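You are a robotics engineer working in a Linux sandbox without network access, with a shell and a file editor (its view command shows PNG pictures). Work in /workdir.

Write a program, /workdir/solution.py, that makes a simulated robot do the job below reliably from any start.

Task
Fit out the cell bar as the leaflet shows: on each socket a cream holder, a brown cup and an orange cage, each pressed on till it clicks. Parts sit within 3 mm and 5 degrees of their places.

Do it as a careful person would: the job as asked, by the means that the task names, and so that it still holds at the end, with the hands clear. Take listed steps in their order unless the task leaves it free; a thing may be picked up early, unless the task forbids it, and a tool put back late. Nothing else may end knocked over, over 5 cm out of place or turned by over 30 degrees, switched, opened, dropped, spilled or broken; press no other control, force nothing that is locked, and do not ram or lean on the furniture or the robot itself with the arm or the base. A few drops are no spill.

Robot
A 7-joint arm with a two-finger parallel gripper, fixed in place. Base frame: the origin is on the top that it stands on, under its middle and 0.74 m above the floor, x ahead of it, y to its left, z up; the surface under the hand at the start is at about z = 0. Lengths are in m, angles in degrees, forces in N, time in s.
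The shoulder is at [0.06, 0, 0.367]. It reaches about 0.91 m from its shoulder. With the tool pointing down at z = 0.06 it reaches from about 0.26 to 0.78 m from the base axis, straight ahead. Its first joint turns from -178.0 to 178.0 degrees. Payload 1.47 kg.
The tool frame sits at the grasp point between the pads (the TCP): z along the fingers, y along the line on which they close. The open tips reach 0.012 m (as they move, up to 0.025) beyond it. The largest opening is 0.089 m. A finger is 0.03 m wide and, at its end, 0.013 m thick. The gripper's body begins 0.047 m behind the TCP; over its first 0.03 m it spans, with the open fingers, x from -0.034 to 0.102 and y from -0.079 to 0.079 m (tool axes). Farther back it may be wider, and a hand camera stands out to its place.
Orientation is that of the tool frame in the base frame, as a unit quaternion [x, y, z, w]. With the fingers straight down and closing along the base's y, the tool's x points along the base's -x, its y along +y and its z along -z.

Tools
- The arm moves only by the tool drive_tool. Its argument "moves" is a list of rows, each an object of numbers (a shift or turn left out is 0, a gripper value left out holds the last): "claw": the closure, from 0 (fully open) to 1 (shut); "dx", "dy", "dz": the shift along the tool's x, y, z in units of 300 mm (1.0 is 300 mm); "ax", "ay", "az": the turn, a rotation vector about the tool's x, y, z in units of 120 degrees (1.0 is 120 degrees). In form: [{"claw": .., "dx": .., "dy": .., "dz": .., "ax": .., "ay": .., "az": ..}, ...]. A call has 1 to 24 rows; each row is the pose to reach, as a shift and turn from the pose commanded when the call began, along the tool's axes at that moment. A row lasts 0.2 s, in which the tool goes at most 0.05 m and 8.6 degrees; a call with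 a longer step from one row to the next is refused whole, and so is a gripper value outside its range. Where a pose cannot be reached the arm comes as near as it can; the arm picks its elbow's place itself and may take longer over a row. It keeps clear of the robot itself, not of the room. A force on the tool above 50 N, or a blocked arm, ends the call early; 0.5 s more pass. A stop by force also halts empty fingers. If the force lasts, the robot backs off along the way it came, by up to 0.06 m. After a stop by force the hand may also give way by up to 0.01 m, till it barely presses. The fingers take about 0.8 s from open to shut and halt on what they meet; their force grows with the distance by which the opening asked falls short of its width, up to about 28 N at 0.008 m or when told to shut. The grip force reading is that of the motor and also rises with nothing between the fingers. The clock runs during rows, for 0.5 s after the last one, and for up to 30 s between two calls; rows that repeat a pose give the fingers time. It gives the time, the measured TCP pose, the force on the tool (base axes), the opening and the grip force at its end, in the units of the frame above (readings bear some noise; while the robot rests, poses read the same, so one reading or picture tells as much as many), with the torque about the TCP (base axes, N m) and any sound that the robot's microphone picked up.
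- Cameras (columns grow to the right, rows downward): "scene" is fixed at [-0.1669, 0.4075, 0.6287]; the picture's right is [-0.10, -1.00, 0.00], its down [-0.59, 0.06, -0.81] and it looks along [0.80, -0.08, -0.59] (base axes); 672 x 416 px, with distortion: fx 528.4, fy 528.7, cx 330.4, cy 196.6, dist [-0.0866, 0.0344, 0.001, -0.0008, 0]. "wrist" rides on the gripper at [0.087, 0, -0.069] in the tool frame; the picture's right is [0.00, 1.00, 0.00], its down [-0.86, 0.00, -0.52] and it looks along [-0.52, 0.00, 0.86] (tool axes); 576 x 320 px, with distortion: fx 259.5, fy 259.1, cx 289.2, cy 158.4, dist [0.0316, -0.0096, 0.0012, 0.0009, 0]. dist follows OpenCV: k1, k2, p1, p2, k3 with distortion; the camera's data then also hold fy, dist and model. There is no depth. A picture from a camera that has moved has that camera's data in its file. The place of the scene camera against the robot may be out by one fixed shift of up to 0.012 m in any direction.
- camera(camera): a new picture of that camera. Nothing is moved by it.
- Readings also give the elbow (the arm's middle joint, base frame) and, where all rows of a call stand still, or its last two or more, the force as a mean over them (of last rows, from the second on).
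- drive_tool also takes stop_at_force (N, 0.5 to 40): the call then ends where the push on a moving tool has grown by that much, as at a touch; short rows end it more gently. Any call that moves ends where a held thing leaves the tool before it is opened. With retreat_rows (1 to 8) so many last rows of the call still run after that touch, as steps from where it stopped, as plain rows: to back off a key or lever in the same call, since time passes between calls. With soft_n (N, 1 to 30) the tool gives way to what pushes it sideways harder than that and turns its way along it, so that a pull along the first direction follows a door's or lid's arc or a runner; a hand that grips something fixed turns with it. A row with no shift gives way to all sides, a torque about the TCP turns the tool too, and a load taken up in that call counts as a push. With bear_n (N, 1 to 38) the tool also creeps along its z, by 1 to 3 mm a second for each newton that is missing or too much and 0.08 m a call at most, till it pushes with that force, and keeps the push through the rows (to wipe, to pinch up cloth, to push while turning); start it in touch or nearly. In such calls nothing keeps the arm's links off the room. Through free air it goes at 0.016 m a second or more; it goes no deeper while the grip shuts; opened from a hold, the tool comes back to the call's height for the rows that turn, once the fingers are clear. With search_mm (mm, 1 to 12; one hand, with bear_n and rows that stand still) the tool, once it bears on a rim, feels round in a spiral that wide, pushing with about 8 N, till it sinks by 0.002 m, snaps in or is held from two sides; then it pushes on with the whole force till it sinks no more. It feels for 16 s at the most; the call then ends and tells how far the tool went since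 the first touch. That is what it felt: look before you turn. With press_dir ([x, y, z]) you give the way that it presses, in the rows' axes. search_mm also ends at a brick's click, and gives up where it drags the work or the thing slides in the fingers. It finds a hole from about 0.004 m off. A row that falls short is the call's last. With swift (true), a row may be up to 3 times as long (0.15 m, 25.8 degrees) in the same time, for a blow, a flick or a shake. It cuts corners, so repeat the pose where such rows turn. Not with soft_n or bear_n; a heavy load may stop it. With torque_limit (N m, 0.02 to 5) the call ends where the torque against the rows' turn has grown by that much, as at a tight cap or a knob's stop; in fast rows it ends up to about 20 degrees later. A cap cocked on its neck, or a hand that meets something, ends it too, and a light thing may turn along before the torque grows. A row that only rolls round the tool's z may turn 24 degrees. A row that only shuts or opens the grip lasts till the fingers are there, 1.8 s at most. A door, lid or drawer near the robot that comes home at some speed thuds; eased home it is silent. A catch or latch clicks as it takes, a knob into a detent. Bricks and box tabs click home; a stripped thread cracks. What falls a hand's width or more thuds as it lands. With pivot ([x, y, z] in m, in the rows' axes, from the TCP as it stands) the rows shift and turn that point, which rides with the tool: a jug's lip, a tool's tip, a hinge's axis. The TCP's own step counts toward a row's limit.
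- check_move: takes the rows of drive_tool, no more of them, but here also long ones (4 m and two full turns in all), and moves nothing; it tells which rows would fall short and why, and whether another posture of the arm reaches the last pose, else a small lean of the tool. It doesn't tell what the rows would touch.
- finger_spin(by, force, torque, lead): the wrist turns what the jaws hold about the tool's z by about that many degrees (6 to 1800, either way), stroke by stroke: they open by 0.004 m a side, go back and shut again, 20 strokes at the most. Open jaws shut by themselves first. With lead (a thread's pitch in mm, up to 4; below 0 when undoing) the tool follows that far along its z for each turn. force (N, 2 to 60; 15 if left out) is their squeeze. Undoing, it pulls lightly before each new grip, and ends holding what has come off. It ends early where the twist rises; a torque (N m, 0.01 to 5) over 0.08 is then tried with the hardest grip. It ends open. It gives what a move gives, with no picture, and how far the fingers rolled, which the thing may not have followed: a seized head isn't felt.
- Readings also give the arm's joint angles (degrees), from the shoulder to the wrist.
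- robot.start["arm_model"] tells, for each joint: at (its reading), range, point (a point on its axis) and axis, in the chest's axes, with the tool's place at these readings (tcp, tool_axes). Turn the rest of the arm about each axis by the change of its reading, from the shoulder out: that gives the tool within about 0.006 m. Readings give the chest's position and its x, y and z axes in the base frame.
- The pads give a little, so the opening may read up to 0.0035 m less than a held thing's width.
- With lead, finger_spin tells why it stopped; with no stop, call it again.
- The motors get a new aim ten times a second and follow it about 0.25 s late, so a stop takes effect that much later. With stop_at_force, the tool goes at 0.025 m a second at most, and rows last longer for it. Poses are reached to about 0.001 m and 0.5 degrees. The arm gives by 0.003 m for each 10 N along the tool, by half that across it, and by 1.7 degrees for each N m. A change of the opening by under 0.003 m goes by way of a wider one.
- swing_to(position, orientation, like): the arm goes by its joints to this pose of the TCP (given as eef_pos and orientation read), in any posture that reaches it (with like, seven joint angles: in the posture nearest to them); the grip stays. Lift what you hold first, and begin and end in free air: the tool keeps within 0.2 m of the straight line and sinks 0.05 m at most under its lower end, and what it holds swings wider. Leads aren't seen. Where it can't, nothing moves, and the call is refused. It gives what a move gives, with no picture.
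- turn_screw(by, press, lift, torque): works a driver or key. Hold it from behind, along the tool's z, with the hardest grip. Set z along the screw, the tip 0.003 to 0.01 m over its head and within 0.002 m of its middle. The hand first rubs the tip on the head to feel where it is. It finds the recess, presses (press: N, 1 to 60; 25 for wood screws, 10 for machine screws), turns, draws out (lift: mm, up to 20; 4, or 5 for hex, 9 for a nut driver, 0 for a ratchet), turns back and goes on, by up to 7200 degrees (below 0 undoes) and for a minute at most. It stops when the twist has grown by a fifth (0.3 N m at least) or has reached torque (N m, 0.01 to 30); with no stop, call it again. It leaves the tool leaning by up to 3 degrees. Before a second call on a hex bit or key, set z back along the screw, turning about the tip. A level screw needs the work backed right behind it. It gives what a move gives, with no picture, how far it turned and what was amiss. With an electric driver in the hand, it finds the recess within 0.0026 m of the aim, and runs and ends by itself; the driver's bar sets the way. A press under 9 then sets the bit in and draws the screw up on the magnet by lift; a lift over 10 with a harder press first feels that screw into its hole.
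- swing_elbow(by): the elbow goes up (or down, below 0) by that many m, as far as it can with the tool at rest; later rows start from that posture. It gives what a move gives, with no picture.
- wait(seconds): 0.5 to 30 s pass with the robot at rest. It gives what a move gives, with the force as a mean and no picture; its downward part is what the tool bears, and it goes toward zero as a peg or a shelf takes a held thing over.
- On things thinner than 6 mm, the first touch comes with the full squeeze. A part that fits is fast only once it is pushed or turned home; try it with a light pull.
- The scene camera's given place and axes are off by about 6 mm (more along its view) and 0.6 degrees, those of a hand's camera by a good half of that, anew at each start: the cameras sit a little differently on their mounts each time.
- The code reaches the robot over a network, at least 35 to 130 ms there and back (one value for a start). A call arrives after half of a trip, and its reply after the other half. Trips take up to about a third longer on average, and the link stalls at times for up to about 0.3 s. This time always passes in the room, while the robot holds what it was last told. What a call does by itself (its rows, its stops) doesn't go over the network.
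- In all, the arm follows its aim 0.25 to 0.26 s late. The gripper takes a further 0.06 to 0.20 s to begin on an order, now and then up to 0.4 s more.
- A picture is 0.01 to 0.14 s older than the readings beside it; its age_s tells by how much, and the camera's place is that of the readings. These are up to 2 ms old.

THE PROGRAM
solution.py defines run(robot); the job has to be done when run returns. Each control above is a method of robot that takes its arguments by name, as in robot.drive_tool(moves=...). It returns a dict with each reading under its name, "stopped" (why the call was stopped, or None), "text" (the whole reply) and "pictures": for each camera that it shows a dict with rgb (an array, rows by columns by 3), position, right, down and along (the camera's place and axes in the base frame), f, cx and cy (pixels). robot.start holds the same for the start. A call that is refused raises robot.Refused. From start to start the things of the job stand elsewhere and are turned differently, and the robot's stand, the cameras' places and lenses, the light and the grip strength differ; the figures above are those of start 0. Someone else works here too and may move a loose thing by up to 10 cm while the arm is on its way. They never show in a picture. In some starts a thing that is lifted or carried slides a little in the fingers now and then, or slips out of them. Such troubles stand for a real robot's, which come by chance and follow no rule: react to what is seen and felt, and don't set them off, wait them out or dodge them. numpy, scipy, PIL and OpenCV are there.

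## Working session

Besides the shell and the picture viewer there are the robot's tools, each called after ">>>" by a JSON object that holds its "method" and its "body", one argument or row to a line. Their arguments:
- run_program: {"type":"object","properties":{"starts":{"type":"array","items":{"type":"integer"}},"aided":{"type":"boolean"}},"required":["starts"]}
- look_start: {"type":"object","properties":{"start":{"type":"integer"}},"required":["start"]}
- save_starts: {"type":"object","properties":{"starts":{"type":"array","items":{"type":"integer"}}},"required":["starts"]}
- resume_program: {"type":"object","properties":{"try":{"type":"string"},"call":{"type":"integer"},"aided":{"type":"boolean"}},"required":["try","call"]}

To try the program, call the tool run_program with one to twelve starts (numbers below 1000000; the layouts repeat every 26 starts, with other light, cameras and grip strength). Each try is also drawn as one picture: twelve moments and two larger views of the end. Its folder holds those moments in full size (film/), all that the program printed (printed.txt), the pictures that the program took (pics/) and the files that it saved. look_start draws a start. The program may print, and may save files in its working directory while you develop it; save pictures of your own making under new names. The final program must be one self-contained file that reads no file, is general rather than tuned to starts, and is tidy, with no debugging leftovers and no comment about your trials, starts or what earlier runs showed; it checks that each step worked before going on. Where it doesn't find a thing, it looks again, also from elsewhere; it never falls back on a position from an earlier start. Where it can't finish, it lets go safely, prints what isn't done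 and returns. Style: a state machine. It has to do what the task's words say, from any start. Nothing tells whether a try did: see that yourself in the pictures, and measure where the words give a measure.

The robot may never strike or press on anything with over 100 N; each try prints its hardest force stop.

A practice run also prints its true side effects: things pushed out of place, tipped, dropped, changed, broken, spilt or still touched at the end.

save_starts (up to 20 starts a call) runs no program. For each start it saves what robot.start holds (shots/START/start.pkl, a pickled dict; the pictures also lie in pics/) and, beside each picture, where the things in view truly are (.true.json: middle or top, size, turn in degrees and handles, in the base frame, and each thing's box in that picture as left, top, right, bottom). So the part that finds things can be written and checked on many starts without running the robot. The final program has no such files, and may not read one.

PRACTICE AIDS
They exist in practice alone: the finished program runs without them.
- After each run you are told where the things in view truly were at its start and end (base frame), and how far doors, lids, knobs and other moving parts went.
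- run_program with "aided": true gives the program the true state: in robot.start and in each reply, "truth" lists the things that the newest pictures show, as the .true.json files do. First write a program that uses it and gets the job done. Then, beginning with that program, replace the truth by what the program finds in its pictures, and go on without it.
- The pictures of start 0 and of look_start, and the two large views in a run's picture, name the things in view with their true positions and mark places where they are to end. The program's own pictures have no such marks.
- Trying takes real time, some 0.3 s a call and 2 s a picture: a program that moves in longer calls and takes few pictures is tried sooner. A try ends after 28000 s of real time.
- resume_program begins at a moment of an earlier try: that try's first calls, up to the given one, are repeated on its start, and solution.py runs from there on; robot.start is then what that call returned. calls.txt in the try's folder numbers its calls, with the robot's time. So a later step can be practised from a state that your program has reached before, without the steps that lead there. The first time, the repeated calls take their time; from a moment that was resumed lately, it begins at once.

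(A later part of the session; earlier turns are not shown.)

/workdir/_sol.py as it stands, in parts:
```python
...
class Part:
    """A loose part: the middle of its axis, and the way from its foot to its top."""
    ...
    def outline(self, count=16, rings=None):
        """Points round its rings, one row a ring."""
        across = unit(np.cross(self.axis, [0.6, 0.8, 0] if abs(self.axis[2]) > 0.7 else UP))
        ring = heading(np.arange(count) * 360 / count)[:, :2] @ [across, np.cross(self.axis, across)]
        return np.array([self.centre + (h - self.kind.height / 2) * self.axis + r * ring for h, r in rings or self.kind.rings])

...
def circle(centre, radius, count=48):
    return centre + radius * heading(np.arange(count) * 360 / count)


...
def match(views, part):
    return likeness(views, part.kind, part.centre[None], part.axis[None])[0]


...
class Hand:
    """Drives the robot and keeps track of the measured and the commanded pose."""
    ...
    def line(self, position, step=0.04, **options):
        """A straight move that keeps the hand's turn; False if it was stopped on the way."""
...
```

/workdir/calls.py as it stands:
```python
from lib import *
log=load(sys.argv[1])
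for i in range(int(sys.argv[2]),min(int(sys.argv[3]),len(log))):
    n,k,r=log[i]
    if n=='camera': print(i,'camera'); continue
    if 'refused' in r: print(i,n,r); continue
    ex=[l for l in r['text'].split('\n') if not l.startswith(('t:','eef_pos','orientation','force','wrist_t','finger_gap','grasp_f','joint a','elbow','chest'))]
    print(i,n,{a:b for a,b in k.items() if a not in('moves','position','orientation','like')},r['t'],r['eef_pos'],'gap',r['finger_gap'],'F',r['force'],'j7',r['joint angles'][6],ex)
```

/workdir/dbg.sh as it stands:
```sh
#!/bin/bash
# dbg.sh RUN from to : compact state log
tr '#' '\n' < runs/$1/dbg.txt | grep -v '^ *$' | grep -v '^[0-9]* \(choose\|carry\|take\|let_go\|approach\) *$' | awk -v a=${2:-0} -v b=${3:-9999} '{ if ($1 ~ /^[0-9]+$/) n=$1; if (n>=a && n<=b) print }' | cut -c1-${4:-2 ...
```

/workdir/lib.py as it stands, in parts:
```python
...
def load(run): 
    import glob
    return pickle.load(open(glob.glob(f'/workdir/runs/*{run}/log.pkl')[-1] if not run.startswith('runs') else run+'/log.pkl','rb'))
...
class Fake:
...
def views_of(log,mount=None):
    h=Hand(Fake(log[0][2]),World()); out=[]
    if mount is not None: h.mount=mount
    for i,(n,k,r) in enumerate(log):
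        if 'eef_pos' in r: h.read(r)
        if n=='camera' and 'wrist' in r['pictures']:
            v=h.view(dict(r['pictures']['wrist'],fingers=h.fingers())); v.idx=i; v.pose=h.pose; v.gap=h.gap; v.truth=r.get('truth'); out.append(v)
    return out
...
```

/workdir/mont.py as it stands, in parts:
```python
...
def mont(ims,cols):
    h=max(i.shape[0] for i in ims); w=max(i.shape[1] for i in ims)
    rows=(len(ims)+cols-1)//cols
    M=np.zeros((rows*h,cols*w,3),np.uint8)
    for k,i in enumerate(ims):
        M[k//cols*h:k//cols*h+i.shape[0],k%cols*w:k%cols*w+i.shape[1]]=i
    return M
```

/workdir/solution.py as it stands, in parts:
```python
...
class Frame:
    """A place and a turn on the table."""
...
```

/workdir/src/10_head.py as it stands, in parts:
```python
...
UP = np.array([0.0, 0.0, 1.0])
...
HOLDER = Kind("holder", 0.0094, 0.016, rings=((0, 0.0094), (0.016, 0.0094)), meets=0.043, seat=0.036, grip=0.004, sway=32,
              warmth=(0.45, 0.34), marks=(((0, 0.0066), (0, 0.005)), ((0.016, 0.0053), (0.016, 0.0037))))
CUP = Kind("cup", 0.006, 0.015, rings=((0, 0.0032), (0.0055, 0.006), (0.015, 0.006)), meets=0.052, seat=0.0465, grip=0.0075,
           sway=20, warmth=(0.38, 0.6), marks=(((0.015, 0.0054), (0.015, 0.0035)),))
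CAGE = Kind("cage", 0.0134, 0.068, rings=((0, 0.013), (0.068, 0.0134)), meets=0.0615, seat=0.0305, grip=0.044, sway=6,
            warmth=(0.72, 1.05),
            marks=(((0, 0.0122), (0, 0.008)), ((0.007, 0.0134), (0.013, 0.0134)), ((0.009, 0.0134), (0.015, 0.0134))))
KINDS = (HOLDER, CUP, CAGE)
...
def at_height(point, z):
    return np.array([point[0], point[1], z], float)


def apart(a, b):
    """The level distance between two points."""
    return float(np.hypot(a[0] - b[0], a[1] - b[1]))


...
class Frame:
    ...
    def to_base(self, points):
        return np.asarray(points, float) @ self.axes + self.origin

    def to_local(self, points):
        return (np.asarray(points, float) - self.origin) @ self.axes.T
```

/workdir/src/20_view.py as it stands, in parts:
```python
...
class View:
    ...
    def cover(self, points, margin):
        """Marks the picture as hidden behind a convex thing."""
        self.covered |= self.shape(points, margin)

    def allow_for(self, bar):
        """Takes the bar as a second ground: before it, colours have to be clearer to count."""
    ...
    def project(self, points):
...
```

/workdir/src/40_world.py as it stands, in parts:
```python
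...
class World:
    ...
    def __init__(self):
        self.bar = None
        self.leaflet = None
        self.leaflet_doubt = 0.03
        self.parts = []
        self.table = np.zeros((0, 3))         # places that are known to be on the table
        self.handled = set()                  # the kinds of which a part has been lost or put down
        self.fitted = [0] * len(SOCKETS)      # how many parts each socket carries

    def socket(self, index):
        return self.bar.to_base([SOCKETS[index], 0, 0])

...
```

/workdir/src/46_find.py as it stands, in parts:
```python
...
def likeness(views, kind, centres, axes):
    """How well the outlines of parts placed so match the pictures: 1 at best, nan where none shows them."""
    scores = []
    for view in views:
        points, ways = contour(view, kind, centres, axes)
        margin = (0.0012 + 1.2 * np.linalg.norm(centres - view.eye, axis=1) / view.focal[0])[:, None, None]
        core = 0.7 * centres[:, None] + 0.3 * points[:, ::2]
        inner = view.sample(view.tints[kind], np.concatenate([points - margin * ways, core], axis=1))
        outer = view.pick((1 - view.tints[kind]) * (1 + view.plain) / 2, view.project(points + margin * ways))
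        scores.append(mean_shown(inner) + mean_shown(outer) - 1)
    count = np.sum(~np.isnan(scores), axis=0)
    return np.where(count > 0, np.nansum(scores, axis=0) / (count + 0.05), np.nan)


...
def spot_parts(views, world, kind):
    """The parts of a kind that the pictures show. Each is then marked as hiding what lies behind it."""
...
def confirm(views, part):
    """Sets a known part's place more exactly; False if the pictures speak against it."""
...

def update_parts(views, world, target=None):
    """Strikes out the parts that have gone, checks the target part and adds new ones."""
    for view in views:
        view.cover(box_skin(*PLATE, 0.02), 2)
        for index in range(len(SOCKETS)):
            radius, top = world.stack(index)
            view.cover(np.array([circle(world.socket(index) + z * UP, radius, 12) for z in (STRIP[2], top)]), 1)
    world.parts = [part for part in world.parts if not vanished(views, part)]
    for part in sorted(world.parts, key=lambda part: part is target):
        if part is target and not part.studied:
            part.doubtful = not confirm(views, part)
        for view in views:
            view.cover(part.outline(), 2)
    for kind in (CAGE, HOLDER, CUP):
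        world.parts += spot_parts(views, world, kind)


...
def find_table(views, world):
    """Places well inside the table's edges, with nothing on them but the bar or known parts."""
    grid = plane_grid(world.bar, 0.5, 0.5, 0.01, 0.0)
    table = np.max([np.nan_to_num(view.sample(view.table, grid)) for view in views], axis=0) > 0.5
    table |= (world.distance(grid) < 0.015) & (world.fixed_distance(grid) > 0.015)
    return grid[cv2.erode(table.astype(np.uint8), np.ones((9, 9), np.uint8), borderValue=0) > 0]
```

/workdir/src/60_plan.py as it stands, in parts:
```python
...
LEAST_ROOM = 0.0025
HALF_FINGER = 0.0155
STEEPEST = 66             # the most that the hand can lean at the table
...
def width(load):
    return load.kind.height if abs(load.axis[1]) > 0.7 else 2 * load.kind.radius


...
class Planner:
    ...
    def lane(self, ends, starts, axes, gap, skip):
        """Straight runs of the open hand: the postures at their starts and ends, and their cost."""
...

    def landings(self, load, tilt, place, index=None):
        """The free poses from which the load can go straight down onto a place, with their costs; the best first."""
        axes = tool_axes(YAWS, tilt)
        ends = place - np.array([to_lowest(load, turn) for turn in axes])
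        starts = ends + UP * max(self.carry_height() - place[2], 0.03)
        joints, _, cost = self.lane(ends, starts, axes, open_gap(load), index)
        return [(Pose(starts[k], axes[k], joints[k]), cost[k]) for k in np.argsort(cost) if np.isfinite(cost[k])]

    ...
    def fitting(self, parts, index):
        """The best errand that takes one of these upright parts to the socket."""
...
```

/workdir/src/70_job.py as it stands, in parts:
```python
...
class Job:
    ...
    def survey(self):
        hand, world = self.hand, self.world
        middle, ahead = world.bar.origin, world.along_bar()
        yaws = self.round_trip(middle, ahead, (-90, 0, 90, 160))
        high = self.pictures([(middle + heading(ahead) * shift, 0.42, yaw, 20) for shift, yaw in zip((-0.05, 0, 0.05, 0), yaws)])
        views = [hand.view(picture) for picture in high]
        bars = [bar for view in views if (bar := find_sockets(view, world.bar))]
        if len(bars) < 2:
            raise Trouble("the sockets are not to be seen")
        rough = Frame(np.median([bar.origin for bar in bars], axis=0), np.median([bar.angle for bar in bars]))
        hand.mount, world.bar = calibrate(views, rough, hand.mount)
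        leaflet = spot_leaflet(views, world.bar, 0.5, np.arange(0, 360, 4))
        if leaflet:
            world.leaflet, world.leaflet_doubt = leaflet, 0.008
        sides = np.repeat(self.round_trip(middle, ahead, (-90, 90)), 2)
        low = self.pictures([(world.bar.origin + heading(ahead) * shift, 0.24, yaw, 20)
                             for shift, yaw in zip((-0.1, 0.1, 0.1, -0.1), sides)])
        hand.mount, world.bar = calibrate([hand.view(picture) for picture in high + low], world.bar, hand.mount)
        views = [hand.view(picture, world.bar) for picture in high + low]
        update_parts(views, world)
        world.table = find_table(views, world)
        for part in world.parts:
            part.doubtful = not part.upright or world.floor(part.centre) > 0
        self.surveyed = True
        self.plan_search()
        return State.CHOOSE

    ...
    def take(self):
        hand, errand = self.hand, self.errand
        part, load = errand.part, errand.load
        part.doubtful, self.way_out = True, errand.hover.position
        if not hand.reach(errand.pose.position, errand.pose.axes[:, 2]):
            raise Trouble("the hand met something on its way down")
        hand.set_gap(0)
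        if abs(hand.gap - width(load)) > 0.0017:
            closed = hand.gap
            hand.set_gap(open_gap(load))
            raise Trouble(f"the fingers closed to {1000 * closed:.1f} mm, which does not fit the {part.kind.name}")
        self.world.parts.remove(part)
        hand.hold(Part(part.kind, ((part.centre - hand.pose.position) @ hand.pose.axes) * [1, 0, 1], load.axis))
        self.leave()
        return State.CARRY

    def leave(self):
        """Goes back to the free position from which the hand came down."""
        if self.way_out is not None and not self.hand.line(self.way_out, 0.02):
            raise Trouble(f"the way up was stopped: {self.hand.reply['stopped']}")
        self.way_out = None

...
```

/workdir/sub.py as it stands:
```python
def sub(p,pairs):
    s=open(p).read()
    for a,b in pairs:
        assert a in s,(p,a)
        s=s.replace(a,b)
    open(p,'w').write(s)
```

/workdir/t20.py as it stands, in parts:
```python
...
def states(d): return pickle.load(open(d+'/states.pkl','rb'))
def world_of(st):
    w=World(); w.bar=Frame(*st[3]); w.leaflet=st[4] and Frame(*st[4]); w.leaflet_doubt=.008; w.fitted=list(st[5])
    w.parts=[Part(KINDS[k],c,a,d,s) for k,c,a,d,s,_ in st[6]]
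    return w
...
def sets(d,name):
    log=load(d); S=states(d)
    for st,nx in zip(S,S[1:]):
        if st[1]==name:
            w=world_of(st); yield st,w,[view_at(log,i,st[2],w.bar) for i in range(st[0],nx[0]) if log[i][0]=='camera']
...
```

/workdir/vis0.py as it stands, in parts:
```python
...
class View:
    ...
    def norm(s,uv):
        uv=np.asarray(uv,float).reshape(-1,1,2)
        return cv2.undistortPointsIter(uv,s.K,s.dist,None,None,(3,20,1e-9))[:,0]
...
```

>>> {"method": "run_program", "body": {
  "starts": [40,41,43,44,45,46,48,49,50,51]
}}

```text
start 40: the program ran to its end; ended at 431 s after 232 calls; force stops 0; side effects: none; picture: runs/024_start40/film.png
truly, at the start (base frame, m): cup holder middle [0.687, 0.163, 0.008], turned -154.0 degrees; cell cup middle [0.583, -0.006, 0.008], turned 119.0 degrees; queen cage middle [0.593, 0.041, 0.034], turned 2.0 degrees; cup holder middle [0.309, 0.192, 0.008], turned 22.0 degrees; queen cage middle [0.223, 0.003, 0.034], turned -115.0 degrees; cup holder middle [0.468, 0.24, 0.008], turned -46.0 degrees; cell cup middle [0.277, 0.015, 0.008], turned 141.0 degrees; queen cage middle [0.52, 0.075, 0.034], turned -20.0 degrees; cup holder middle [0.478, 0.197, 0.008], turned -2.0 degrees; cell cup middle [0.375, 0.229, 0.008], turned 142.0 degrees; queen cage middle [0.393, 0.017, 0.034], turned -63.0 degrees; cup holder middle [0.583, 0.196, 0.008], turned -108.0 degrees; cell cup middle [0.538, 0.233, 0.008], turned -87.0 degrees; queen cage middle [0.447, 0.003, 0.034], turned 95.0 degrees
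truly, at the end (base frame, m): queen cage middle [0.39, 0.125, 0.065], turned 82.0 degrees; queen cage middle [0.54, 0.125, 0.065], turned -105.0 degrees; queen cage middle [0.34, 0.125, 0.065], turned 1.0 degrees; queen cage middle [0.49, 0.125, 0.065], turned -43.0 degrees; queen cage middle [0.44, 0.125, 0.065], turned 115.0 degrees; cell bar leaflet middle [0.442, -0.2, 0.133], turned 170.0 degrees
All five holders, cups and cages are on.
real 376 s cpu 37 s

start 41: the program ran to its end; ended at 441 s after 237 calls; force stops 0; side effects: none; picture: runs/024_start41/film.png
truly, at the start (base frame, m): cup holder middle [0.416, -0.106, 0.008], turned 111.0 degrees; cell cup middle [0.437, 0.128, 0.008], turned -47.0 degrees; queen cage middle [0.498, 0.124, 0.034], turned 163.0 degrees; cup holder middle [0.291, 0.121, 0.008], turned 39.0 degrees; cell cup middle [0.383, 0.105, 0.008], turned 100.0 degrees; queen cage middle [0.362, -0.097, 0.034], turned -180.0 degrees; cup holder middle [0.239, 0.117, 0.008], turned 101.0 degrees; cell cup middle [0.255, -0.067, 0.008], turned -155.0 degrees; queen cage middle [0.309, 0.167, 0.034], turned -85.0 degrees; cup holder middle [0.552, 0.167, 0.008], turned 119.0 degrees; cell cup middle [0.306, 0.079, 0.008], turned -83.0 degrees; queen cage middle [0.207, -0.113, 0.034], turned 61.0 degrees; cup holder middle [0.576, 0.112, 0.008], turned -36.0 degrees; cell cup middle [0.205, 0.171, 0.008], turned -16.0 degrees; queen cage middle [0.169, -0.01, 0.034], turned -107.0 degrees
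truly, at the end (base frame, m): queen cage middle [0.29, 0.025, 0.065], turned 23.0 degrees; queen cage middle [0.39, 0.025, 0.065], turned -160.0 degrees; queen cage middle [0.34, 0.025, 0.065], turned -116.0 degrees; queen cage middle [0.44, 0.025, 0.065], turned 101.0 degrees; queen cage middle [0.49, 0.025, 0.065], turned -98.0 degrees; cell bar leaflet middle [0.384, -0.312, 0.133], turned 168.0 degrees
All five holders, cups and cages are on.
real 382 s cpu 40 s

start 43: the program ran to its end; ended at 433 s after 239 calls; force stops 0; side effects: none; picture: runs/024_start43/film.png
truly, at the start (base frame, m): cup holder middle [0.49, -0.177, 0.008], turned -172.0 degrees; cell cup middle [0.305, 0.062, 0.008], turned 121.0 degrees; queen cage middle [0.533, 0.081, 0.034], turned 180.0 degrees; cup holder middle [0.579, -0.15, 0.008], turned -18.0 degrees; cell cup middle [0.37, -0.11, 0.008], turned -41.0 degrees; queen cage middle [0.337, 0.141, 0.034], turned 102.0 degrees; cup holder middle [0.309, -0.098, 0.008], turned 62.0 degrees; cell cup middle [0.662, 0.039, 0.008], turned -149.0 degrees; queen cage middle [0.649, -0.065, 0.034], turned -108.0 degrees; cell cup middle [0.464, -0.105, 0.008], turned -23.0 degrees; queen cage middle [0.367, 0.043, 0.034], turned -128.0 degrees; cup holder middle [0.424, -0.094, 0.008], turned -169.0 degrees; cell cup middle [0.209, -0.109, 0.008], turned -172.0 degrees; queen cage middle [0.221, -0.176, 0.034], turned 97.0 degrees; cell bar leaflet middle [0.466, -0.364, 0.133], turned -169.0 degrees
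truly, at the end (base frame, m): queen cage middle [0.39, -0.025, 0.065], turned 160.0 degrees; queen cage middle [0.34, -0.025, 0.065], turned 72.0 degrees; queen cage middle [0.29, -0.025, 0.065], turned 29.0 degrees; queen cage middle [0.44, -0.025, 0.065], turned -98.0 degrees; queen cage middle [0.49, -0.025, 0.065], turned 146.0 degrees; cell bar leaflet middle [0.466, -0.364, 0.133], turned -169.0 degrees
All five holders, cups and cages are on.
real 380 s cpu 39 s

start 44: the program ran to its end; ended at 436 s after 241 calls; force stops 0; side effects: none; picture: runs/024_start44/film.png
truly, at the start (base frame, m): cup holder middle [0.603, -0.177, 0.008], turned 44.0 degrees; cell cup middle [0.625, 0.109, 0.008], turned -131.0 degrees; queen cage middle [0.211, -0.04, 0.034], turned -145.0 degrees; cup holder middle [0.465, 0.114, 0.008], turned 139.0 degrees; cell cup middle [0.696, 0.082, 0.008], turned 52.0 degrees; queen cage middle [0.654, -0.066, 0.034], turned 41.0 degrees; cup holder middle [0.404, 0.081, 0.008], turned 140.0 degrees; cell cup middle [0.541, 0.107, 0.008], turned -37.0 degrees; queen cage middle [0.263, -0.133, 0.034], turned -145.0 degrees; cup holder middle [0.419, -0.169, 0.008], turned -166.0 degrees; cell cup middle [0.454, -0.192, 0.008], turned 158.0 degrees; queen cage middle [0.346, -0.185, 0.034], turned -56.0 degrees; cup holder middle [0.422, 0.146, 0.008], turned -137.0 degrees; cell cup middle [0.201, 0.102, 0.008], turned -132.0 degrees; queen cage middle [0.257, 0.05, 0.034], turned -161.0 degrees; cell bar leaflet middle [0.409, -0.355, 0.133], turned -175.0 degrees
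truly, at the end (base frame, m): queen cage middle [0.54, -0.025, 0.065], turned -136.0 degrees; queen cage middle [0.39, -0.025, 0.065], turned 24.0 degrees; queen cage middle [0.44, -0.025, 0.065], turned -115.0 degrees; queen cage middle [0.34, -0.025, 0.065], turned -26.0 degrees; queen cage middle [0.49, -0.025, 0.065], turned 180.0 degrees; cell bar leaflet middle [0.409, -0.355, 0.133], turned -175.0 degrees
All five holders, cups and cages are on.
real 402 s cpu 39 s

start 45: the program ran to its end; ended at 558 s after 325 calls; force stops 0; side effects: none; picture: runs/024_start45/film.png
truly, at the start (base frame, m): cup holder middle [0.234, 0.538, 0.008], turned 73.0 degrees; cell cup middle [0.312, 0.704, 0.008], turned -139.0 degrees; queen cage middle [0.316, 0.456, 0.034], turned 53.0 degrees; cup holder middle [0.009, 0.381, 0.008], turned -116.0 degrees; cell cup middle [-0.024, 0.54, 0.008], turned 9.0 degrees; queen cage middle [0.388, 0.541, 0.034], turned -137.0 degrees; cup holder middle [0.093, 0.296, 0.008], turned 88.0 degrees; cell cup middle [0.007, 0.551, 0.008], turned 41.0 degrees; queen cage middle [0.344, 0.731, 0.034], turned -110.0 degrees; cup holder middle [0.19, 0.448, 0.008], turned -70.0 degrees; cell cup middle [-0.015, 0.469, 0.008], turned 24.0 degrees; queen cage middle [0.368, 0.619, 0.034], turned -24.0 degrees; cup holder middle [0.138, 0.665, 0.008], turned -10.0 degrees; cell cup middle [0.145, 0.367, 0.008], turned 153.0 degrees; queen cage middle [0.065, 0.559, 0.034], turned -115.0 degrees; cell bar leaflet middle [0.43, 0.34, 0.133], turned -125.0 degrees
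truly, at the end (base frame, m): queen cage middle [0.187, 0.576, 0.065], turned 73.0 degrees; queen cage middle [0.152, 0.541, 0.065], turned -113.0 degrees; queen cage middle [0.222, 0.612, 0.065], turned -120.0 degrees; queen cage middle [0.116, 0.506, 0.065], turned -44.0 degrees; queen cage middle [0.081, 0.47, 0.065], turned -115.0 degrees; cell bar leaflet middle [0.43, 0.34, 0.133], turned -125.0 degrees
TAKE: the fingers closed to 0.2 mm, which does not fit the holder
CARRY: the cage has slipped: the fingers are 0.0 mm apart
All five holders, cups and cages are on.
real 486 s cpu 45 s

start 46: the program ran to its end; ended at 441 s after 234 calls; force stops 0; side effects: none; picture: runs/024_start46/film.png
truly, at the start (base frame, m): cup holder middle [0.265, 0.067, 0.008], turned 117.0 degrees; cell cup middle [0.497, 0.073, 0.008], turned 23.0 degrees; queen cage middle [0.638, -0.072, 0.034], turned -5.0 degrees; cup holder middle [0.506, -0.109, 0.008], turned -171.0 degrees; cell cup middle [0.484, 0.041, 0.008], turned 9.0 degrees; queen cage middle [0.633, -0.123, 0.034], turned -28.0 degrees; cup holder middle [0.294, 0.124, 0.008], turned 117.0 degrees; cell cup middle [0.458, -0.101, 0.008], turned 155.0 degrees; queen cage middle [0.406, 0.076, 0.034], turned -129.0 degrees; cup holder middle [0.533, 0.05, 0.008], turned -33.0 degrees; cell cup middle [0.36, 0.135, 0.008], turned 167.0 degrees; queen cage middle [0.411, -0.123, 0.034], turned 63.0 degrees; cup holder middle [0.308, 0.04, 0.008], turned -127.0 degrees; cell cup middle [0.306, -0.194, 0.008], turned 13.0 degrees; queen cage middle [0.35, -0.137, 0.034], turned -137.0 degrees
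truly, at the end (base frame, m): queen cage middle [0.44, -0.025, 0.065], turned -15.0 degrees; queen cage middle [0.34, -0.025, 0.065], turned -18.0 degrees; queen cage middle [0.49, -0.025, 0.065], turned -149.0 degrees; queen cage middle [0.54, -0.025, 0.065], turned 82.0 degrees; queen cage middle [0.39, -0.025, 0.065], turned 166.0 degrees; cell bar leaflet middle [0.405, -0.363, 0.133], turned 168.0 degrees
All five holders, cups and cages are on.
real 377 s cpu 36 s

start 48: the program ran to its end; ended at 419 s after 236 calls; force stops 0; side effects: none; picture: runs/024_start48/film.png
truly, at the start (base frame, m): cup holder middle [0.604, 0.036, 0.008], turned -18.0 degrees; cell cup middle [0.651, 0.052, 0.008], turned -2.0 degrees; queen cage middle [0.387, -0.172, 0.034], turned -154.0 degrees; cup holder middle [0.528, -0.17, 0.008], turned 31.0 degrees; cell cup middle [0.553, -0.257, 0.008], turned 99.0 degrees; queen cage middle [0.37, 0.049, 0.034], turned 75.0 degrees; cup holder middle [0.677, -0.119, 0.008], turned -39.0 degrees; cell cup middle [0.326, -0.001, 0.008], turned -162.0 degrees; queen cage middle [0.434, 0.012, 0.034], turned 61.0 degrees; cup holder middle [0.251, -0.169, 0.008], turned -123.0 degrees; cell cup middle [0.676, -0.021, 0.008], turned -172.0 degrees; queen cage middle [0.535, 0.005, 0.034], turned 157.0 degrees; cup holder middle [0.52, 0.06, 0.008], turned -175.0 degrees; cell cup middle [0.445, 0.053, 0.008], turned -63.0 degrees; queen cage middle [0.449, -0.196, 0.034], turned -167.0 degrees
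truly, at the end (base frame, m): queen cage middle [0.49, -0.075, 0.065], turned -144.0 degrees; queen cage middle [0.44, -0.075, 0.065], turned 55.0 degrees; queen cage middle [0.54, -0.075, 0.065], turned 41.0 degrees; queen cage middle [0.34, -0.075, 0.065], turned 147.0 degrees; queen cage middle [0.39, -0.075, 0.065], turned -177.0 degrees; cell bar leaflet middle [0.516, -0.413, 0.133], turned -177.0 degrees
All five holders, cups and cages are on.
real 367 s cpu 36 s

start 49: the program ran to its end; ended at 479 s after 269 calls; force stops 0; side effects: none; picture: runs/024_start49/film.png
truly, at the start (base frame, m): cup holder middle [0.609, -0.066, 0.008], turned 20.0 degrees; cell cup middle [0.366, -0.04, 0.008], turned -81.0 degrees; queen cage middle [0.612, 0.136, 0.034], turned -110.0 degrees; cup holder middle [0.424, 0.12, 0.008], turned -56.0 degrees; cell cup middle [0.544, 0.158, 0.008], turned -174.0 degrees; queen cage middle [0.321, -0.029, 0.034], turned 92.0 degrees; cup holder middle [0.419, -0.061, 0.008], turned -95.0 degrees; cell cup middle [0.402, 0.172, 0.008], turned 173.0 degrees; queen cage middle [0.461, -0.143, 0.034], turned 115.0 degrees; cup holder middle [0.292, 0.101, 0.008], turned 63.0 degrees; cell cup middle [0.485, 0.134, 0.008], turned 133.0 degrees; queen cage middle [0.278, -0.135, 0.034], turned -39.0 degrees; cup holder middle [0.354, 0.148, 0.008], turned -78.0 degrees; cell cup middle [0.325, -0.072, 0.008], turned -60.0 degrees; queen cage middle [0.393, -0.106, 0.034], turned -75.0 degrees
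truly, at the end (base frame, m): queen cage middle [0.29, 0.025, 0.065], turned 110.0 degrees; queen cage middle [0.44, 0.025, 0.065], turned 122.0 degrees; queen cage middle [0.34, 0.025, 0.065], turned 125.0 degrees; queen cage middle [0.49, 0.025, 0.065], turned 2.0 degrees; queen cage middle [0.39, 0.025, 0.065], turned -55.0 degrees; cell bar leaflet middle [0.432, -0.317, 0.133], turned -171.0 degrees
TAKE: the fingers closed to 0.1 mm, which does not fit the cup
All five holders, cups and cages are on.
real 438 s cpu 44 s

start 50: the program ran to its end; ended at 224 s after 128 calls; force stops 0; side effects: cell holder3 on the floor; picture: runs/024_start50/film.png
truly, at the start (base frame, m): cup holder middle [0.42, -0.011, 0.008], turned 80.0 degrees; cell cup middle [0.495, -0.008, 0.008], turned -60.0 degrees; queen cage middle [0.6, 0.179, 0.034], turned 169.0 degrees; cup holder middle [0.287, 0.171, 0.008], turned 177.0 degrees; cell cup middle [0.453, 0.139, 0.008], turned 14.0 degrees; queen cage middle [0.305, -0.083, 0.034], turned -80.0 degrees; cup holder middle [0.43, 0.223, 0.008], turned -9.0 degrees; cell cup middle [0.436, -0.083, 0.008], turned -17.0 degrees; queen cage middle [0.326, 0.125, 0.034], turned 37.0 degrees; cup holder middle [0.344, -0.014, 0.008], turned -136.0 degrees; cell cup middle [0.408, 0.141, 0.008], turned 33.0 degrees; queen cage middle [0.199, 0.134, 0.034], turned 150.0 degrees; cup holder middle [0.485, 0.188, 0.008], turned 66.0 degrees; cell cup middle [0.202, -0.035, 0.008], turned 123.0 degrees; queen cage middle [0.333, 0.195, 0.034], turned -8.0 degrees; cell bar leaflet middle [0.446, -0.247, 0.133], turned 173.0 degrees
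truly, at the end (base frame, m): cup holder middle [0.34, 0.075, 0.045], turned 100.0 degrees; cell cup middle [0.495, -0.008, 0.008], turned -60.0 degrees; queen cage middle [0.6, 0.179, 0.034], turned 169.0 degrees; cup holder middle [0.49, 0.075, 0.044], turned 151.0 degrees; cell cup middle [0.453, 0.139, 0.008], turned 14.0 degrees; queen cage middle [0.305, -0.083, 0.034], turned -80.0 degrees; cell cup middle [0.436, -0.083, 0.008], turned -17.0 degrees; queen cage middle [0.326, 0.125, 0.034], turned 37.0 degrees; cup holder middle [0.44, 0.075, 0.044], turned -116.0 degrees; cell cup middle [0.408, 0.141, 0.008], turned 33.0 degrees; queen cage middle [0.199, 0.134, 0.034], turned 150.0 degrees; cup holder middle [0.39, 0.075, 0.044], turned 66.0 degrees; cell cup middle [0.202, -0.035, 0.008], turned 123.0 degrees; queen cage middle [0.333, 0.195, 0.034], turned -8.0 degrees; cell bar leaflet middle [0.446, -0.247, 0.133], turned 173.0 degrees
CARRY: the holder has slipped: the fingers are 0.1 mm apart
Not done: cup 1, cage 1, cup 2, cage 2, cup 3, cage 3, cup 4, cage 4, holder 5, cup 5, cage 5
real 245 s cpu 31 s

start 51: the program ran to its end; ended at 432 s after 240 calls; force stops 0; side effects: none; picture: runs/024_start51/film.png
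truly, at the start (base frame, m): cup holder middle [0.354, -0.028, 0.008], turned -6.0 degrees; cell cup middle [0.274, -0.106, 0.008], turned -10.0 degrees; queen cage middle [0.64, 0.077, 0.034], turned -172.0 degrees; cup holder middle [0.395, -0.126, 0.008], turned -64.0 degrees; cell cup middle [0.542, -0.114, 0.008], turned 177.0 degrees; queen cage middle [0.249, -0.147, 0.034], turned -81.0 degrees; cup holder middle [0.575, 0.161, 0.008], turned 151.0 degrees; cell cup middle [0.315, 0.208, 0.008], turned 94.0 degrees; queen cage middle [0.39, -0.076, 0.034], turned -83.0 degrees; cup holder middle [0.493, 0.129, 0.008], turned -173.0 degrees; cell cup middle [0.341, -0.1, 0.008], turned 90.0 degrees; queen cage middle [0.573, -0.058, 0.034], turned 63.0 degrees; cup holder middle [0.27, 0.157, 0.008], turned 42.0 degrees; cell cup middle [0.418, 0.159, 0.008], turned 39.0 degrees; queen cage middle [0.403, 0.114, 0.034], turned 140.0 degrees
truly, at the end (base frame, m): queen cage middle [0.44, 0.025, 0.065], turned -162.0 degrees; queen cage middle [0.54, 0.025, 0.065], turned -42.0 degrees; queen cage middle [0.39, 0.025, 0.065], turned 17.0 degrees; queen cage middle [0.34, 0.025, 0.065], turned 73.0 degrees; queen cage middle [0.49, 0.025, 0.065], turned 131.0 degrees; cell bar leaflet middle [0.55, -0.288, 0.133], turned -170.0 degrees
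All five holders, cups and cages are on.
real 374 s cpu 37 s
```

```bash
cd /workdir
./dbg.sh 024_start50 0 70 | grep -v 'search *$'; ./dbg.sh 024_start45 150 | grep -v 'press miss\|search *$'; for s in 40 41 43 44 46 48 49 51; do ./dbg.sh 024_start$s | grep -v 'press miss\|-> [0-9]\|inspect *$\|find_bar\|park' | cut -c1-230 | sed 's/Frame.*)) //' ; done; cat runs/024_start*/dbg.txt | grep -o 'miss \[[^]]*\]' | tr -d '[]' | awk '{x=sqrt($2*$2+$3*$3); if (x>1.5||$4>1.5||$4<-1.5) print}' | tr '\n' ';'
```

```text
1 find_bar  
4 survey [ 0.0008 -0.0019 -0.0096  0.0109 -0.0039 -0.0002] Frame(origin=array([0.44011407, 0.0756178 , 0.        ]), angle=np.float64(0.03902991165537907)) [5, 5, 5] [] 
  holder(0.420,-0.011,0.008 up) -> 0 tilt 0/0 x 0.000 cost 1.4  
29 press miss [ 0.1 -0.7  1.2]  
  holder(0.485,0.189,0.008 up) -> 1 tilt 0/0 x 0.000 cost 0.1  
41 press miss [ 0.4  0.5 -0. ]  
  holder(0.344,-0.013,0.008 up) -> 2 tilt 0/0 x 0.000 cost 0.1  
55 press miss [-0.   0.1  0.5]  
  holder(0.430,0.224,0.008 up) -> 3 tilt 0/0 x 0.000 cost 0.2  
68 carry CARRY: the holder has slipped: the fingers are 0.1 mm apart
68 recover  
70 inspect  
  cup(-0.014,0.470,0.007 up) -> 3 tilt 0/0 x 0.000 cost 0.3  
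  cup(0.310,0.704,0.007 up) -> 4 tilt 10/10 x -0.004 cost 2.5  
187 inspect  
  cage(0.064,0.559,0.034 up) -> 0 tilt 0/0 x 0.000 cost 0.0  
  cage(0.388,0.541,0.034 up) -> 1 tilt 0/0 x 0.000 cost 0.1  
213 carry CARRY: the cage has slipped: the fingers are 0.0 mm apart
213 recover  
215 inspect +cup(0.372,0.545,0.006 ly-58?) +cup(0.391,0.560,0.006 ly15?) 
224 search +cup(0.384,0.539,0.006 ly-173?) 
  cage(0.367,0.620,0.034 up) -> 1 tilt 0/0 x 0.000 cost 0.2  
256 approach +cage(0.383,0.546,0.034 up?) 
271 study +cage(0.383,0.547,0.034 up) +cup(-0.028,0.628,0.006 ly73?) -cup(0.372,0.545,0.006 ly-58?) -cup(0.391,0.560,0.006 ly15?) -cup(0.384,0.539,0.006 ly-173?) -cage(0.383,0.546,0.034 up?) 
  cage(0.383,0.547,0.034 up) -> 2 tilt 0/0 x 0.000 cost 0.0  
  cage(0.316,0.457,0.034 up) -> 3 tilt 0/0 x 0.000 cost 0.0  
  cage(0.343,0.731,0.034 up) -> 4 tilt 20/20 x -0.013 cost 5.0  
320 inspect  
325 park  All five holders, cups and cages are on.
3 survey [-0.001  -0.0029  0.0019 -0.0026 -0.0051  0.0044] [5, 5, 5] [] 
3 survey [ 0.0011  0.0001  0.0046 -0.002   0.003   0.0005] [5, 5, 5] [] 
3 survey [ 0.0004 -0.0021 -0.0025 -0.0032 -0.0015  0.0017] [5, 5, 5] [] 
4 survey [ 0.0012 -0.0001 -0.0019  0.0051 -0.0096  0.0033] [5, 5, 5] [] 
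3 survey [ 0.0012  0.0012  0.0077 -0.0032  0.0012 -0.0039] [5, 5, 5] [] 
3 survey [-0.0016  0.0007 -0.0058  0.0008 -0.0007 -0.0048] [5, 5, 5] [] 
4 survey [ 0.0012  0.0068  0.0026  0.0059  0.     -0.0058] [5, 5, 5] [] 
97 take TAKE: the fingers closed to 0.1 mm, which does not fit the cup
101 recover  
104 study +cup(0.559,0.109,0.007 up?) -cup(0.543,0.159,0.007 up?) 
113 study +cup(0.559,0.109,0.007 up) -cup(0.559,0.109,0.007 up?) 
3 survey [0.0022 0.0003 0.0026 0.0016 0.006  0.0051] [5, 5, 5] [] 
miss -0.8 -1.5 -0.9;miss  0.7 -0.2 -2.9;miss -1.3 -0.6 -1.6;miss -1.5 -0.6  0. ;miss  1.7  1.1 -0.8;miss -1.8  0.6  0.3;
```

```bash
cd /workdir && python calls.py 024_start50 66 71 | cut -c1-200 | sed 's/"joints allow[^"]*"//'; cat > t25.py <<'E'
from t20 import *
d=sys.argv[1]; q=Part(KINDS[int(sys.argv[2])],np.array(eval(sys.argv[3]))); a,b=int(sys.argv[4]),int(sys.argv[5]); ims=[]
for name in ('inspect','search','approach','study'):
  for st,w,V in sets(d,name):
    if a<=st[0]<=b:
        print(name,st[0],[round(float(match([v],q)),2) for v in V],match(V,q))
        for v in V:
            if not np.isnan(match([v],q)):
                im=np.clip(v.rgb*1.3,0,255).astype(np.uint8).copy()
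                for p in v.project(q.outline(8).reshape(-1,3)): cv2.circle(im,tuple(p.round().astype(int)),1,(0,255,255))
                cv2.putText(im,str(v.idx),(5,20),0,.6,(255,255,0),1); ims.append(im)
cv2.imwrite('v/a.png',mont(ims[:6],3)[...,::-1])
E
python t25.py runs/024_start45 2 "[.383,.547,.034]" 214 257 2>&1 | grep -v Warn
```

```text
66 drive_tool {} 124.2 [0.4306, 0.2241, 0.0291] gap 0.0188 F [0.6, 1.0, 0.0] j7 130.9 ['mean force: [0.32, -0.04, -0.15]', ]
67 drive_tool {} 126.0 [0.4314, 0.2233, 0.1129] gap 0.0001 F [-0.1, -0.6, -0.1] j7 130.5 []
68 wait {'seconds': 2} 128.6 [0.4314, 0.2234, 0.1127] gap 0.0001 F [0.5, -0.3, -0.2] j7 130.5 ['mean force: [0.1, -0.1, 0.18]', 'heard: thud, thud']
69 drive_tool {} 129.4 [0.4314, 0.2234, 0.1128] gap 0.0001 F [0.6, -0.4, 0.4] j7 130.5 [, 'stopped in row 1: the held thing left the tool; th
70 swing_to {} 131.5 [0.4411, 0.0828, 0.2114] gap 0.0001 F [0.7, -0.8, 0.3] j7 127.3 []
inspect 215 [nan, nan] nan
search 220 [nan, nan] nan
search 224 [0.93, nan] 0.9309233937944684
search 228 [nan, nan] nan
search 232 [nan, 0.89] 0.8912553673698789
search 236 [nan, nan] nan
search 240 [0.93, 0.91] 0.939445204851104
search 244 [nan, nan] nan
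search 248 [nan, nan] nan
search 252 [nan, nan] nan
approach 256 [0.81] 0.8053992475782121
```

View /workdir/v/a.png

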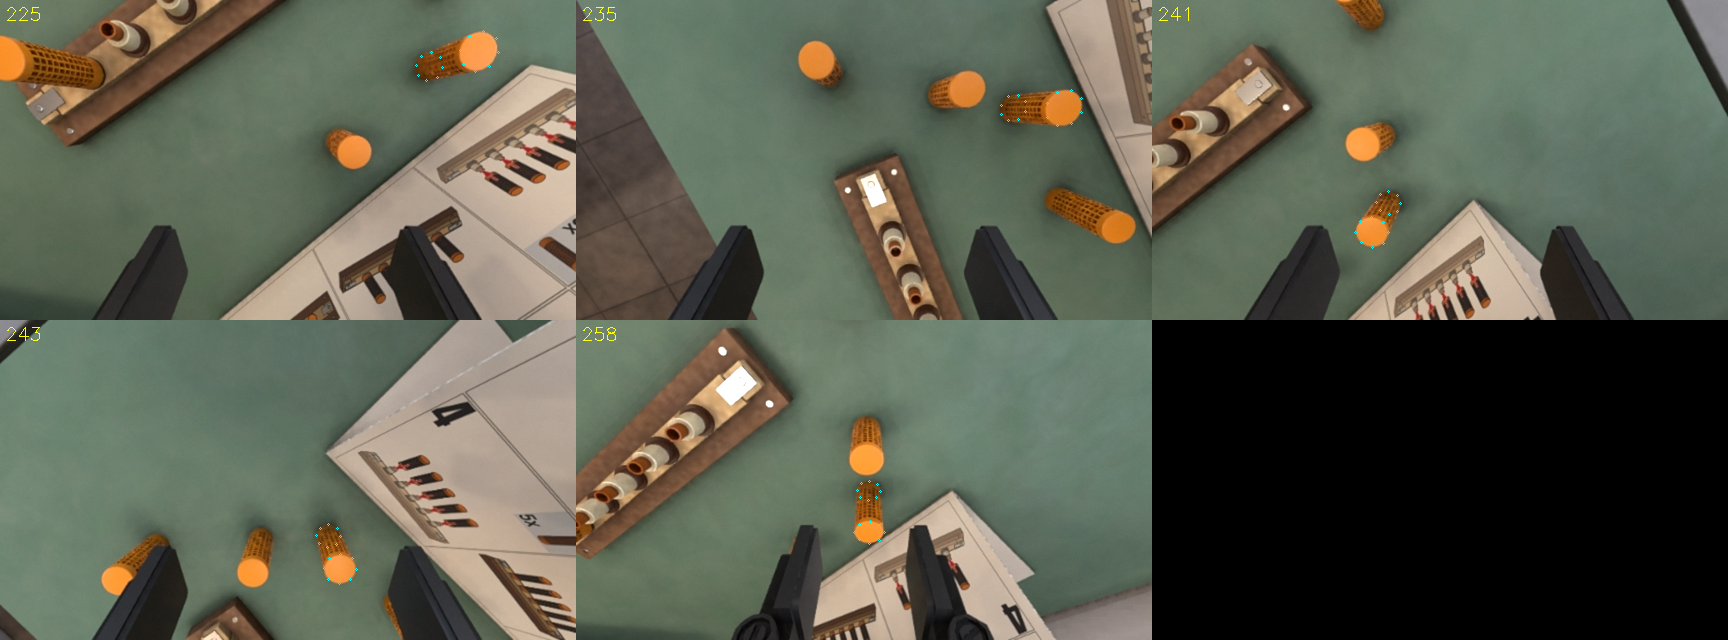

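```bash
cd /workdir && python - <<'E'
from sub import sub
sub('src/46_find.py',[('''    for part in sorted(world.parts, key=lambda part: part is target):
        if part is target and not part.studied:
            part.doubtful = not confirm(views, part)
        for view in views:
            view.cover(part.outline(), 2)
    for kind in (CAGE, HOLDER, CUP):
        world.parts += spot_parts(views, world, kind)
''','''    cover_parts(views, [part for part in world.parts if not part.doubtful and part is not target])
    if target in world.parts:
        target.doubtful = not (target.studied or confirm(views, target))
        cover_parts(views, [target])
    for kind in (CAGE, HOLDER, CUP):
        cover_parts(views, [part for part in world.parts if part.doubtful and part.kind is kind])
        if min(world.fitted) <= KINDS.index(kind):
            world.parts += spot_parts(views, world, kind)
'''),
('''def update_parts(''','''def cover_parts(views, parts):
    for view in views:
        for part in parts:
            view.cover(part.outline(), 2)


def update_parts('''),
('''            for view in views:
                view.cover(parts[-1].outline(), 1)
''','''            cover_parts(views, parts[-1:], 1)
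'''),
('''def cover_parts(views, parts):''','''def cover_parts(views, parts, margin=2):'''),
('''            view.cover(part.outline(), 2)


def update''','''            view.cover(part.outline(), margin)


def update'''),
('''    """Places well inside the table's edges, with nothing on them but the bar or known parts."""''',
'''    """Places well inside the open table, with how far each is from its edges and from large things."""'''),
('''    return grid[cv2.erode(table.astype(np.uint8), np.ones((9, 9), np.uint8), borderValue=0) > 0]
''','''    table = cv2.medianBlur(table.astype(np.uint8), 3)
    margins = 0.01 * cv2.distanceTransform(np.pad(table, 1), cv2.DIST_L2, 5)[1:-1, 1:-1]
    return grid[margins > 0.045], margins[margins > 0.045]
''')])
sub('src/40_world.py',[('''        self.handled =''','''        self.margins = np.zeros(0)            # how far each of them is from an edge
        self.handled =''')])
sub('src/60_plan.py',[('''    def landings(self''','''    def inward(self, errand):
        """A free way, low over the table, that takes the part away from its edge before it is lifted; or None."""
        hand, world = self.hand, self.world
        shifts = world.table - at_height(errand.part.centre, 0)
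        lengths = np.linalg.norm(shifts, axis=1)
        gains = np.minimum(world.margins, SAFE_MARGIN) - np.max(world.margins - lengths) - 0.3 * lengths
        shifts = shifts[[k for k in np.argsort(-gains) if gains[k] > 0.01][:150]]
        if errand.part.lying or not len(shifts):
            return None
        low, axes = errand.pose.position + SKIM * UP, np.tile(errand.pose.axes, (len(shifts), 1, 1))
        costs = self.lane(low + shifts, errand.hover.position + shifts, axes, hand.gap, None)[2]
        for shift in shifts[costs < max(errand.cost, 2)]:
            places = low + np.linspace(0, 1, 25)[:, None] * shift
            room = hand.room(places, axes[[0] * len(places)], hand.gap, hand.load)
            if room.min() > min(0.008, room[0] - 0.0005):
                return shift
        return None

    def landings(self'''),
('''HALF_FINGER =''','''SAFE_MARGIN = 0.14        # this far from the table's edge a part may be lifted
SKIM = 0.006              # till then it is carried this high
HALF_FINGER =''')])
sub('src/70_job.py',[('world.table = find_table(views, world)','world.table, world.margins = find_table(views, world)'),
('''[1, 0, 1], load.axis))
        self.leave()
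''','''[1, 0, 1], load.axis))
        shift = self.planner.inward(errand)
        if shift is not None and hand.line(hand.aim.position + SKIM * UP) and hand.line(hand.aim.position + shift, 0.015):
            self.way_out = self.way_out + shift
        self.leave()
''')])
E
cat > t26.py <<'E'
from t20 import *
ims=[]
for d in sorted(glob.glob('runs/024*')):
    log=load(d); S=states(d); st=S[2]; w=world_of(st); h=Hand(Fake(log[0][2]),w); h.mount=st[2]; pl=Planner(h,w)
    V=views_of(log[:st[0]],st[2])[:8]; [v.allow_for(w.bar) for v in V]; update_parts(V,w); w.table,w.margins=find_table(V,w)
    im=np.zeros((330,500,3),np.uint8); px=lambda p:tuple((w.bar.to_local(p)[:2]*[600,-600]+[250,165]).round().astype(int).tolist())
    for p,m in zip(w.table,w.margins): cv2.circle(im,px(p),3,(0,int(min(m/.14,1)*150),0),-1)
    for p in w.parts: cv2.circle(im,px(p.centre),int(p.kind.radius*600),[(230,230,200),(150,60,40),(255,140,0)][KINDS.index(p.kind)],-1)
    cv2.rectangle(im,px(w.bar.to_base([-.17,-.035,0])),px(w.bar.to_base([.17,.035,0])),(120,80,40),-1)
    T=[];before=[];after=[]
    for L,kind in enumerate(KINDS):
        for idx in sorted(range(5),key=lambda k:apart(w.socket(k),h.linkage.shoulder)):
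            e=pl.fitting([p for p in w.parts if p.kind is kind],idx); w.parts.remove(e.part); h.load=e.load; h.gap=width(e.load)
            t=time.time(); s=pl.inward(e); T.append(time.time()-t); w.fitted[idx]+=1
            mg=lambda p:np.max(w.margins-np.linalg.norm(w.table-at_height(p,0),axis=1))
            before.append(mg(e.part.centre)); after.append(mg(e.part.centre+(0 if s is None else s)))
            if s is not None: cv2.line(im,px(e.part.centre),px(e.part.centre+s),(255,255,255),1); cv2.putText(im,str(len(T)),px(e.part.centre),0,.4,(255,255,0),1)
    print(d,'max t %.1f'%max(T),np.sort(np.array(before)*100).round().astype(int)[:9],np.sort(np.array(after)*100).round().astype(int)[:9]); ims.append(im)
cv2.imwrite('v/a.png',mont(ims[:9],3)[...,::-1])
E
timeout 570 python t26.py 2>&1 | grep -v Warn
```

```text
runs/024_start40 max t 0.7 [ 7  8  8  9  9  9 11 11 12] [ 7  8 12 12 12 12 12 13 14]
runs/024_start41 max t 0.3 [ 5  6  6  7  7 10 10 10 11] [10 12 13 13 13 13 14 14 14]
runs/024_start43 max t 0.3 [ 3  3  5  8  9  9 10 10 12] [ 5 12 12 13 13 14 14 14 14]
runs/024_start44 max t 0.4 [3 6 6 7 7 7 7 8 9] [ 7 13 13 13 13 13 14 14 14]
runs/024_start45 max t 0.2 [ 6  7  7  8  9 12 12 12 13] [12 12 12 12 12 13 14 14 14]
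runs/024_start46 max t 0.4 [ 4  4  5  9 10 10 12 12 13] [ 4  5 12 12 12 13 13 13 14]
runs/024_start48 max t 0.4 [ 6  6  6  6  7  8 10 11 12] [ 6  6 12 13 13 13 13 13 13]
runs/024_start49 max t 0.4 [ 5  7  7  7  8  9 10 11 11] [10 11 12 12 13 13 13 13 14]
runs/024_start50 max t 0.3 [ 5  5  7  8  9 10 10 10 13] [13 13 13 13 13 13 14 14 14]
runs/024_start51 max t 0.4 [ 2  6  6  6  8 10 10 10 13] [ 6 10 12 12 13 13 13 13 13]
```

View /workdir/v/a.png

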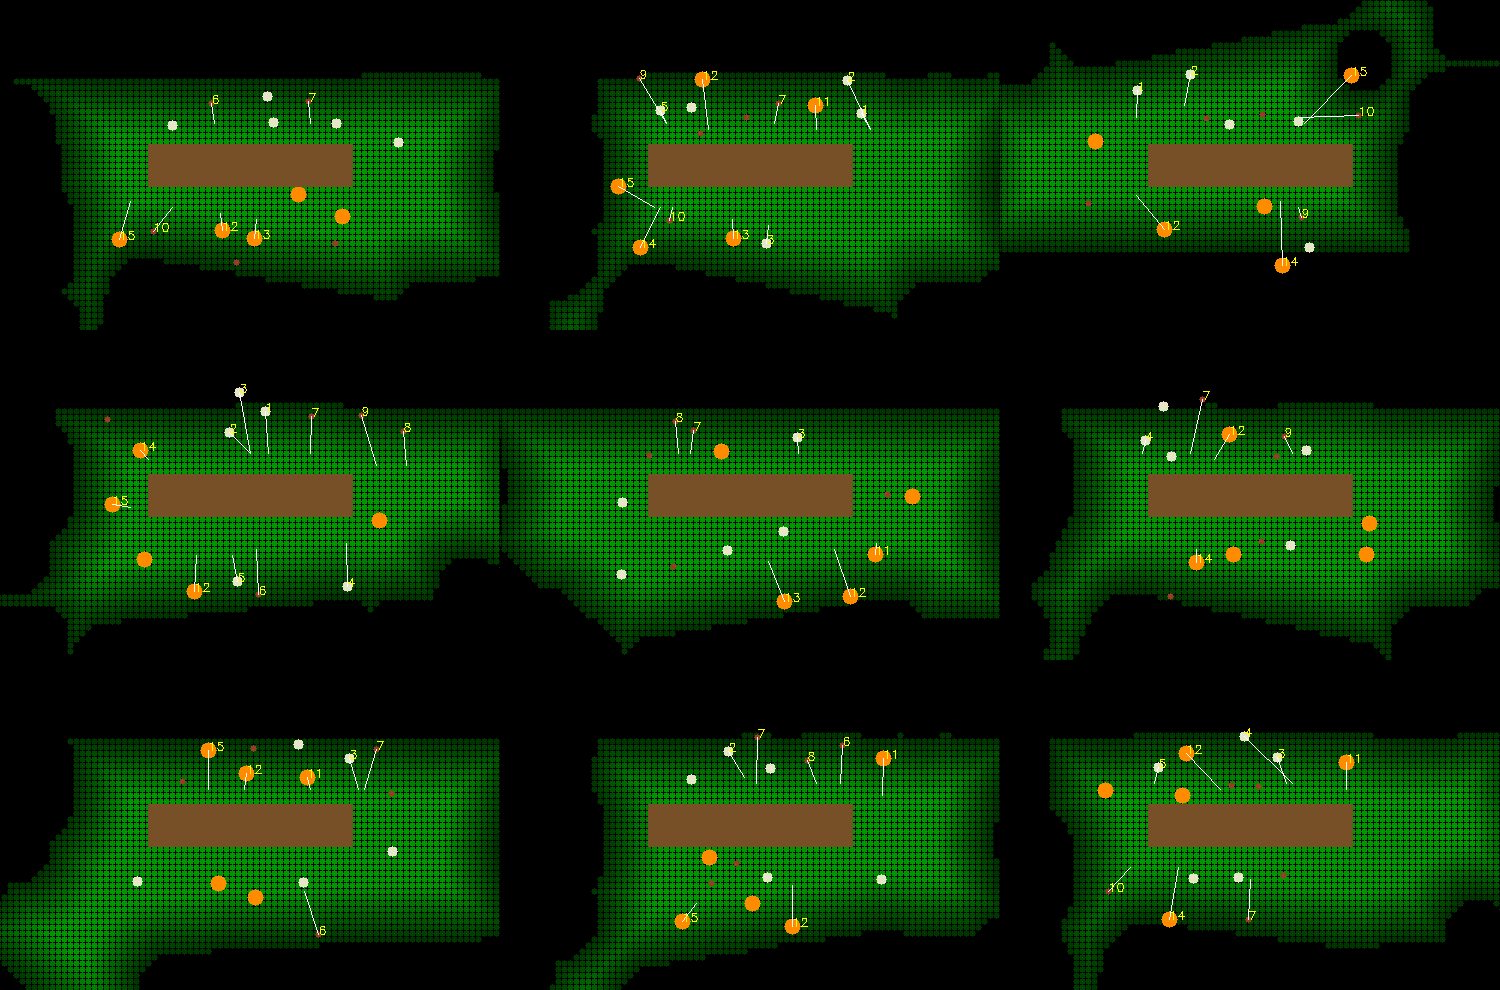

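```bash
cd /workdir && python - <<'E'
from sub import sub
sub('src/70_job.py',[('''        if shift is not None and hand.line(hand.aim.position + SKIM * UP) and hand.line(hand.aim.position + shift, 0.015):
            self.way_out = self.way_out + shift
''','''        if shift is not None and hand.line(hand.aim.position + SKIM * UP):
            hand.line(hand.aim.position + shift, 0.015)
            self.way_out = self.way_out + at_height(hand.pose.position - errand.pose.position, 0)
''')])
E
cat > batch.sh <<'E'
#!/bin/bash
# batch.sh RUNNO : anything unusual in a batch
for d in runs/$1_*; do echo "== ${d#runs/}"; ./dbg.sh ${d#runs/} | grep -v 'press miss\|-> [0-9]\|inspect *$\|find_bar *$\|All five\|search *$\|survey.*\[5, 5, 5\] \[\]' | sed 's/Frame.*)) //' | cut -c1-${2:-190}; done
cat runs/$1_*/dbg.txt | grep -o 'miss \[[^]]*\]' | tr -d '[]' | awk '{x=sqrt($2*$2+$3*$3); if (x>2||$4>2||$4<-2) print}' | tr '\n' ';'
E
chmod +x batch.sh; cat src/*.py exp/rec.py > solution.py
```

```text
(no output)
```

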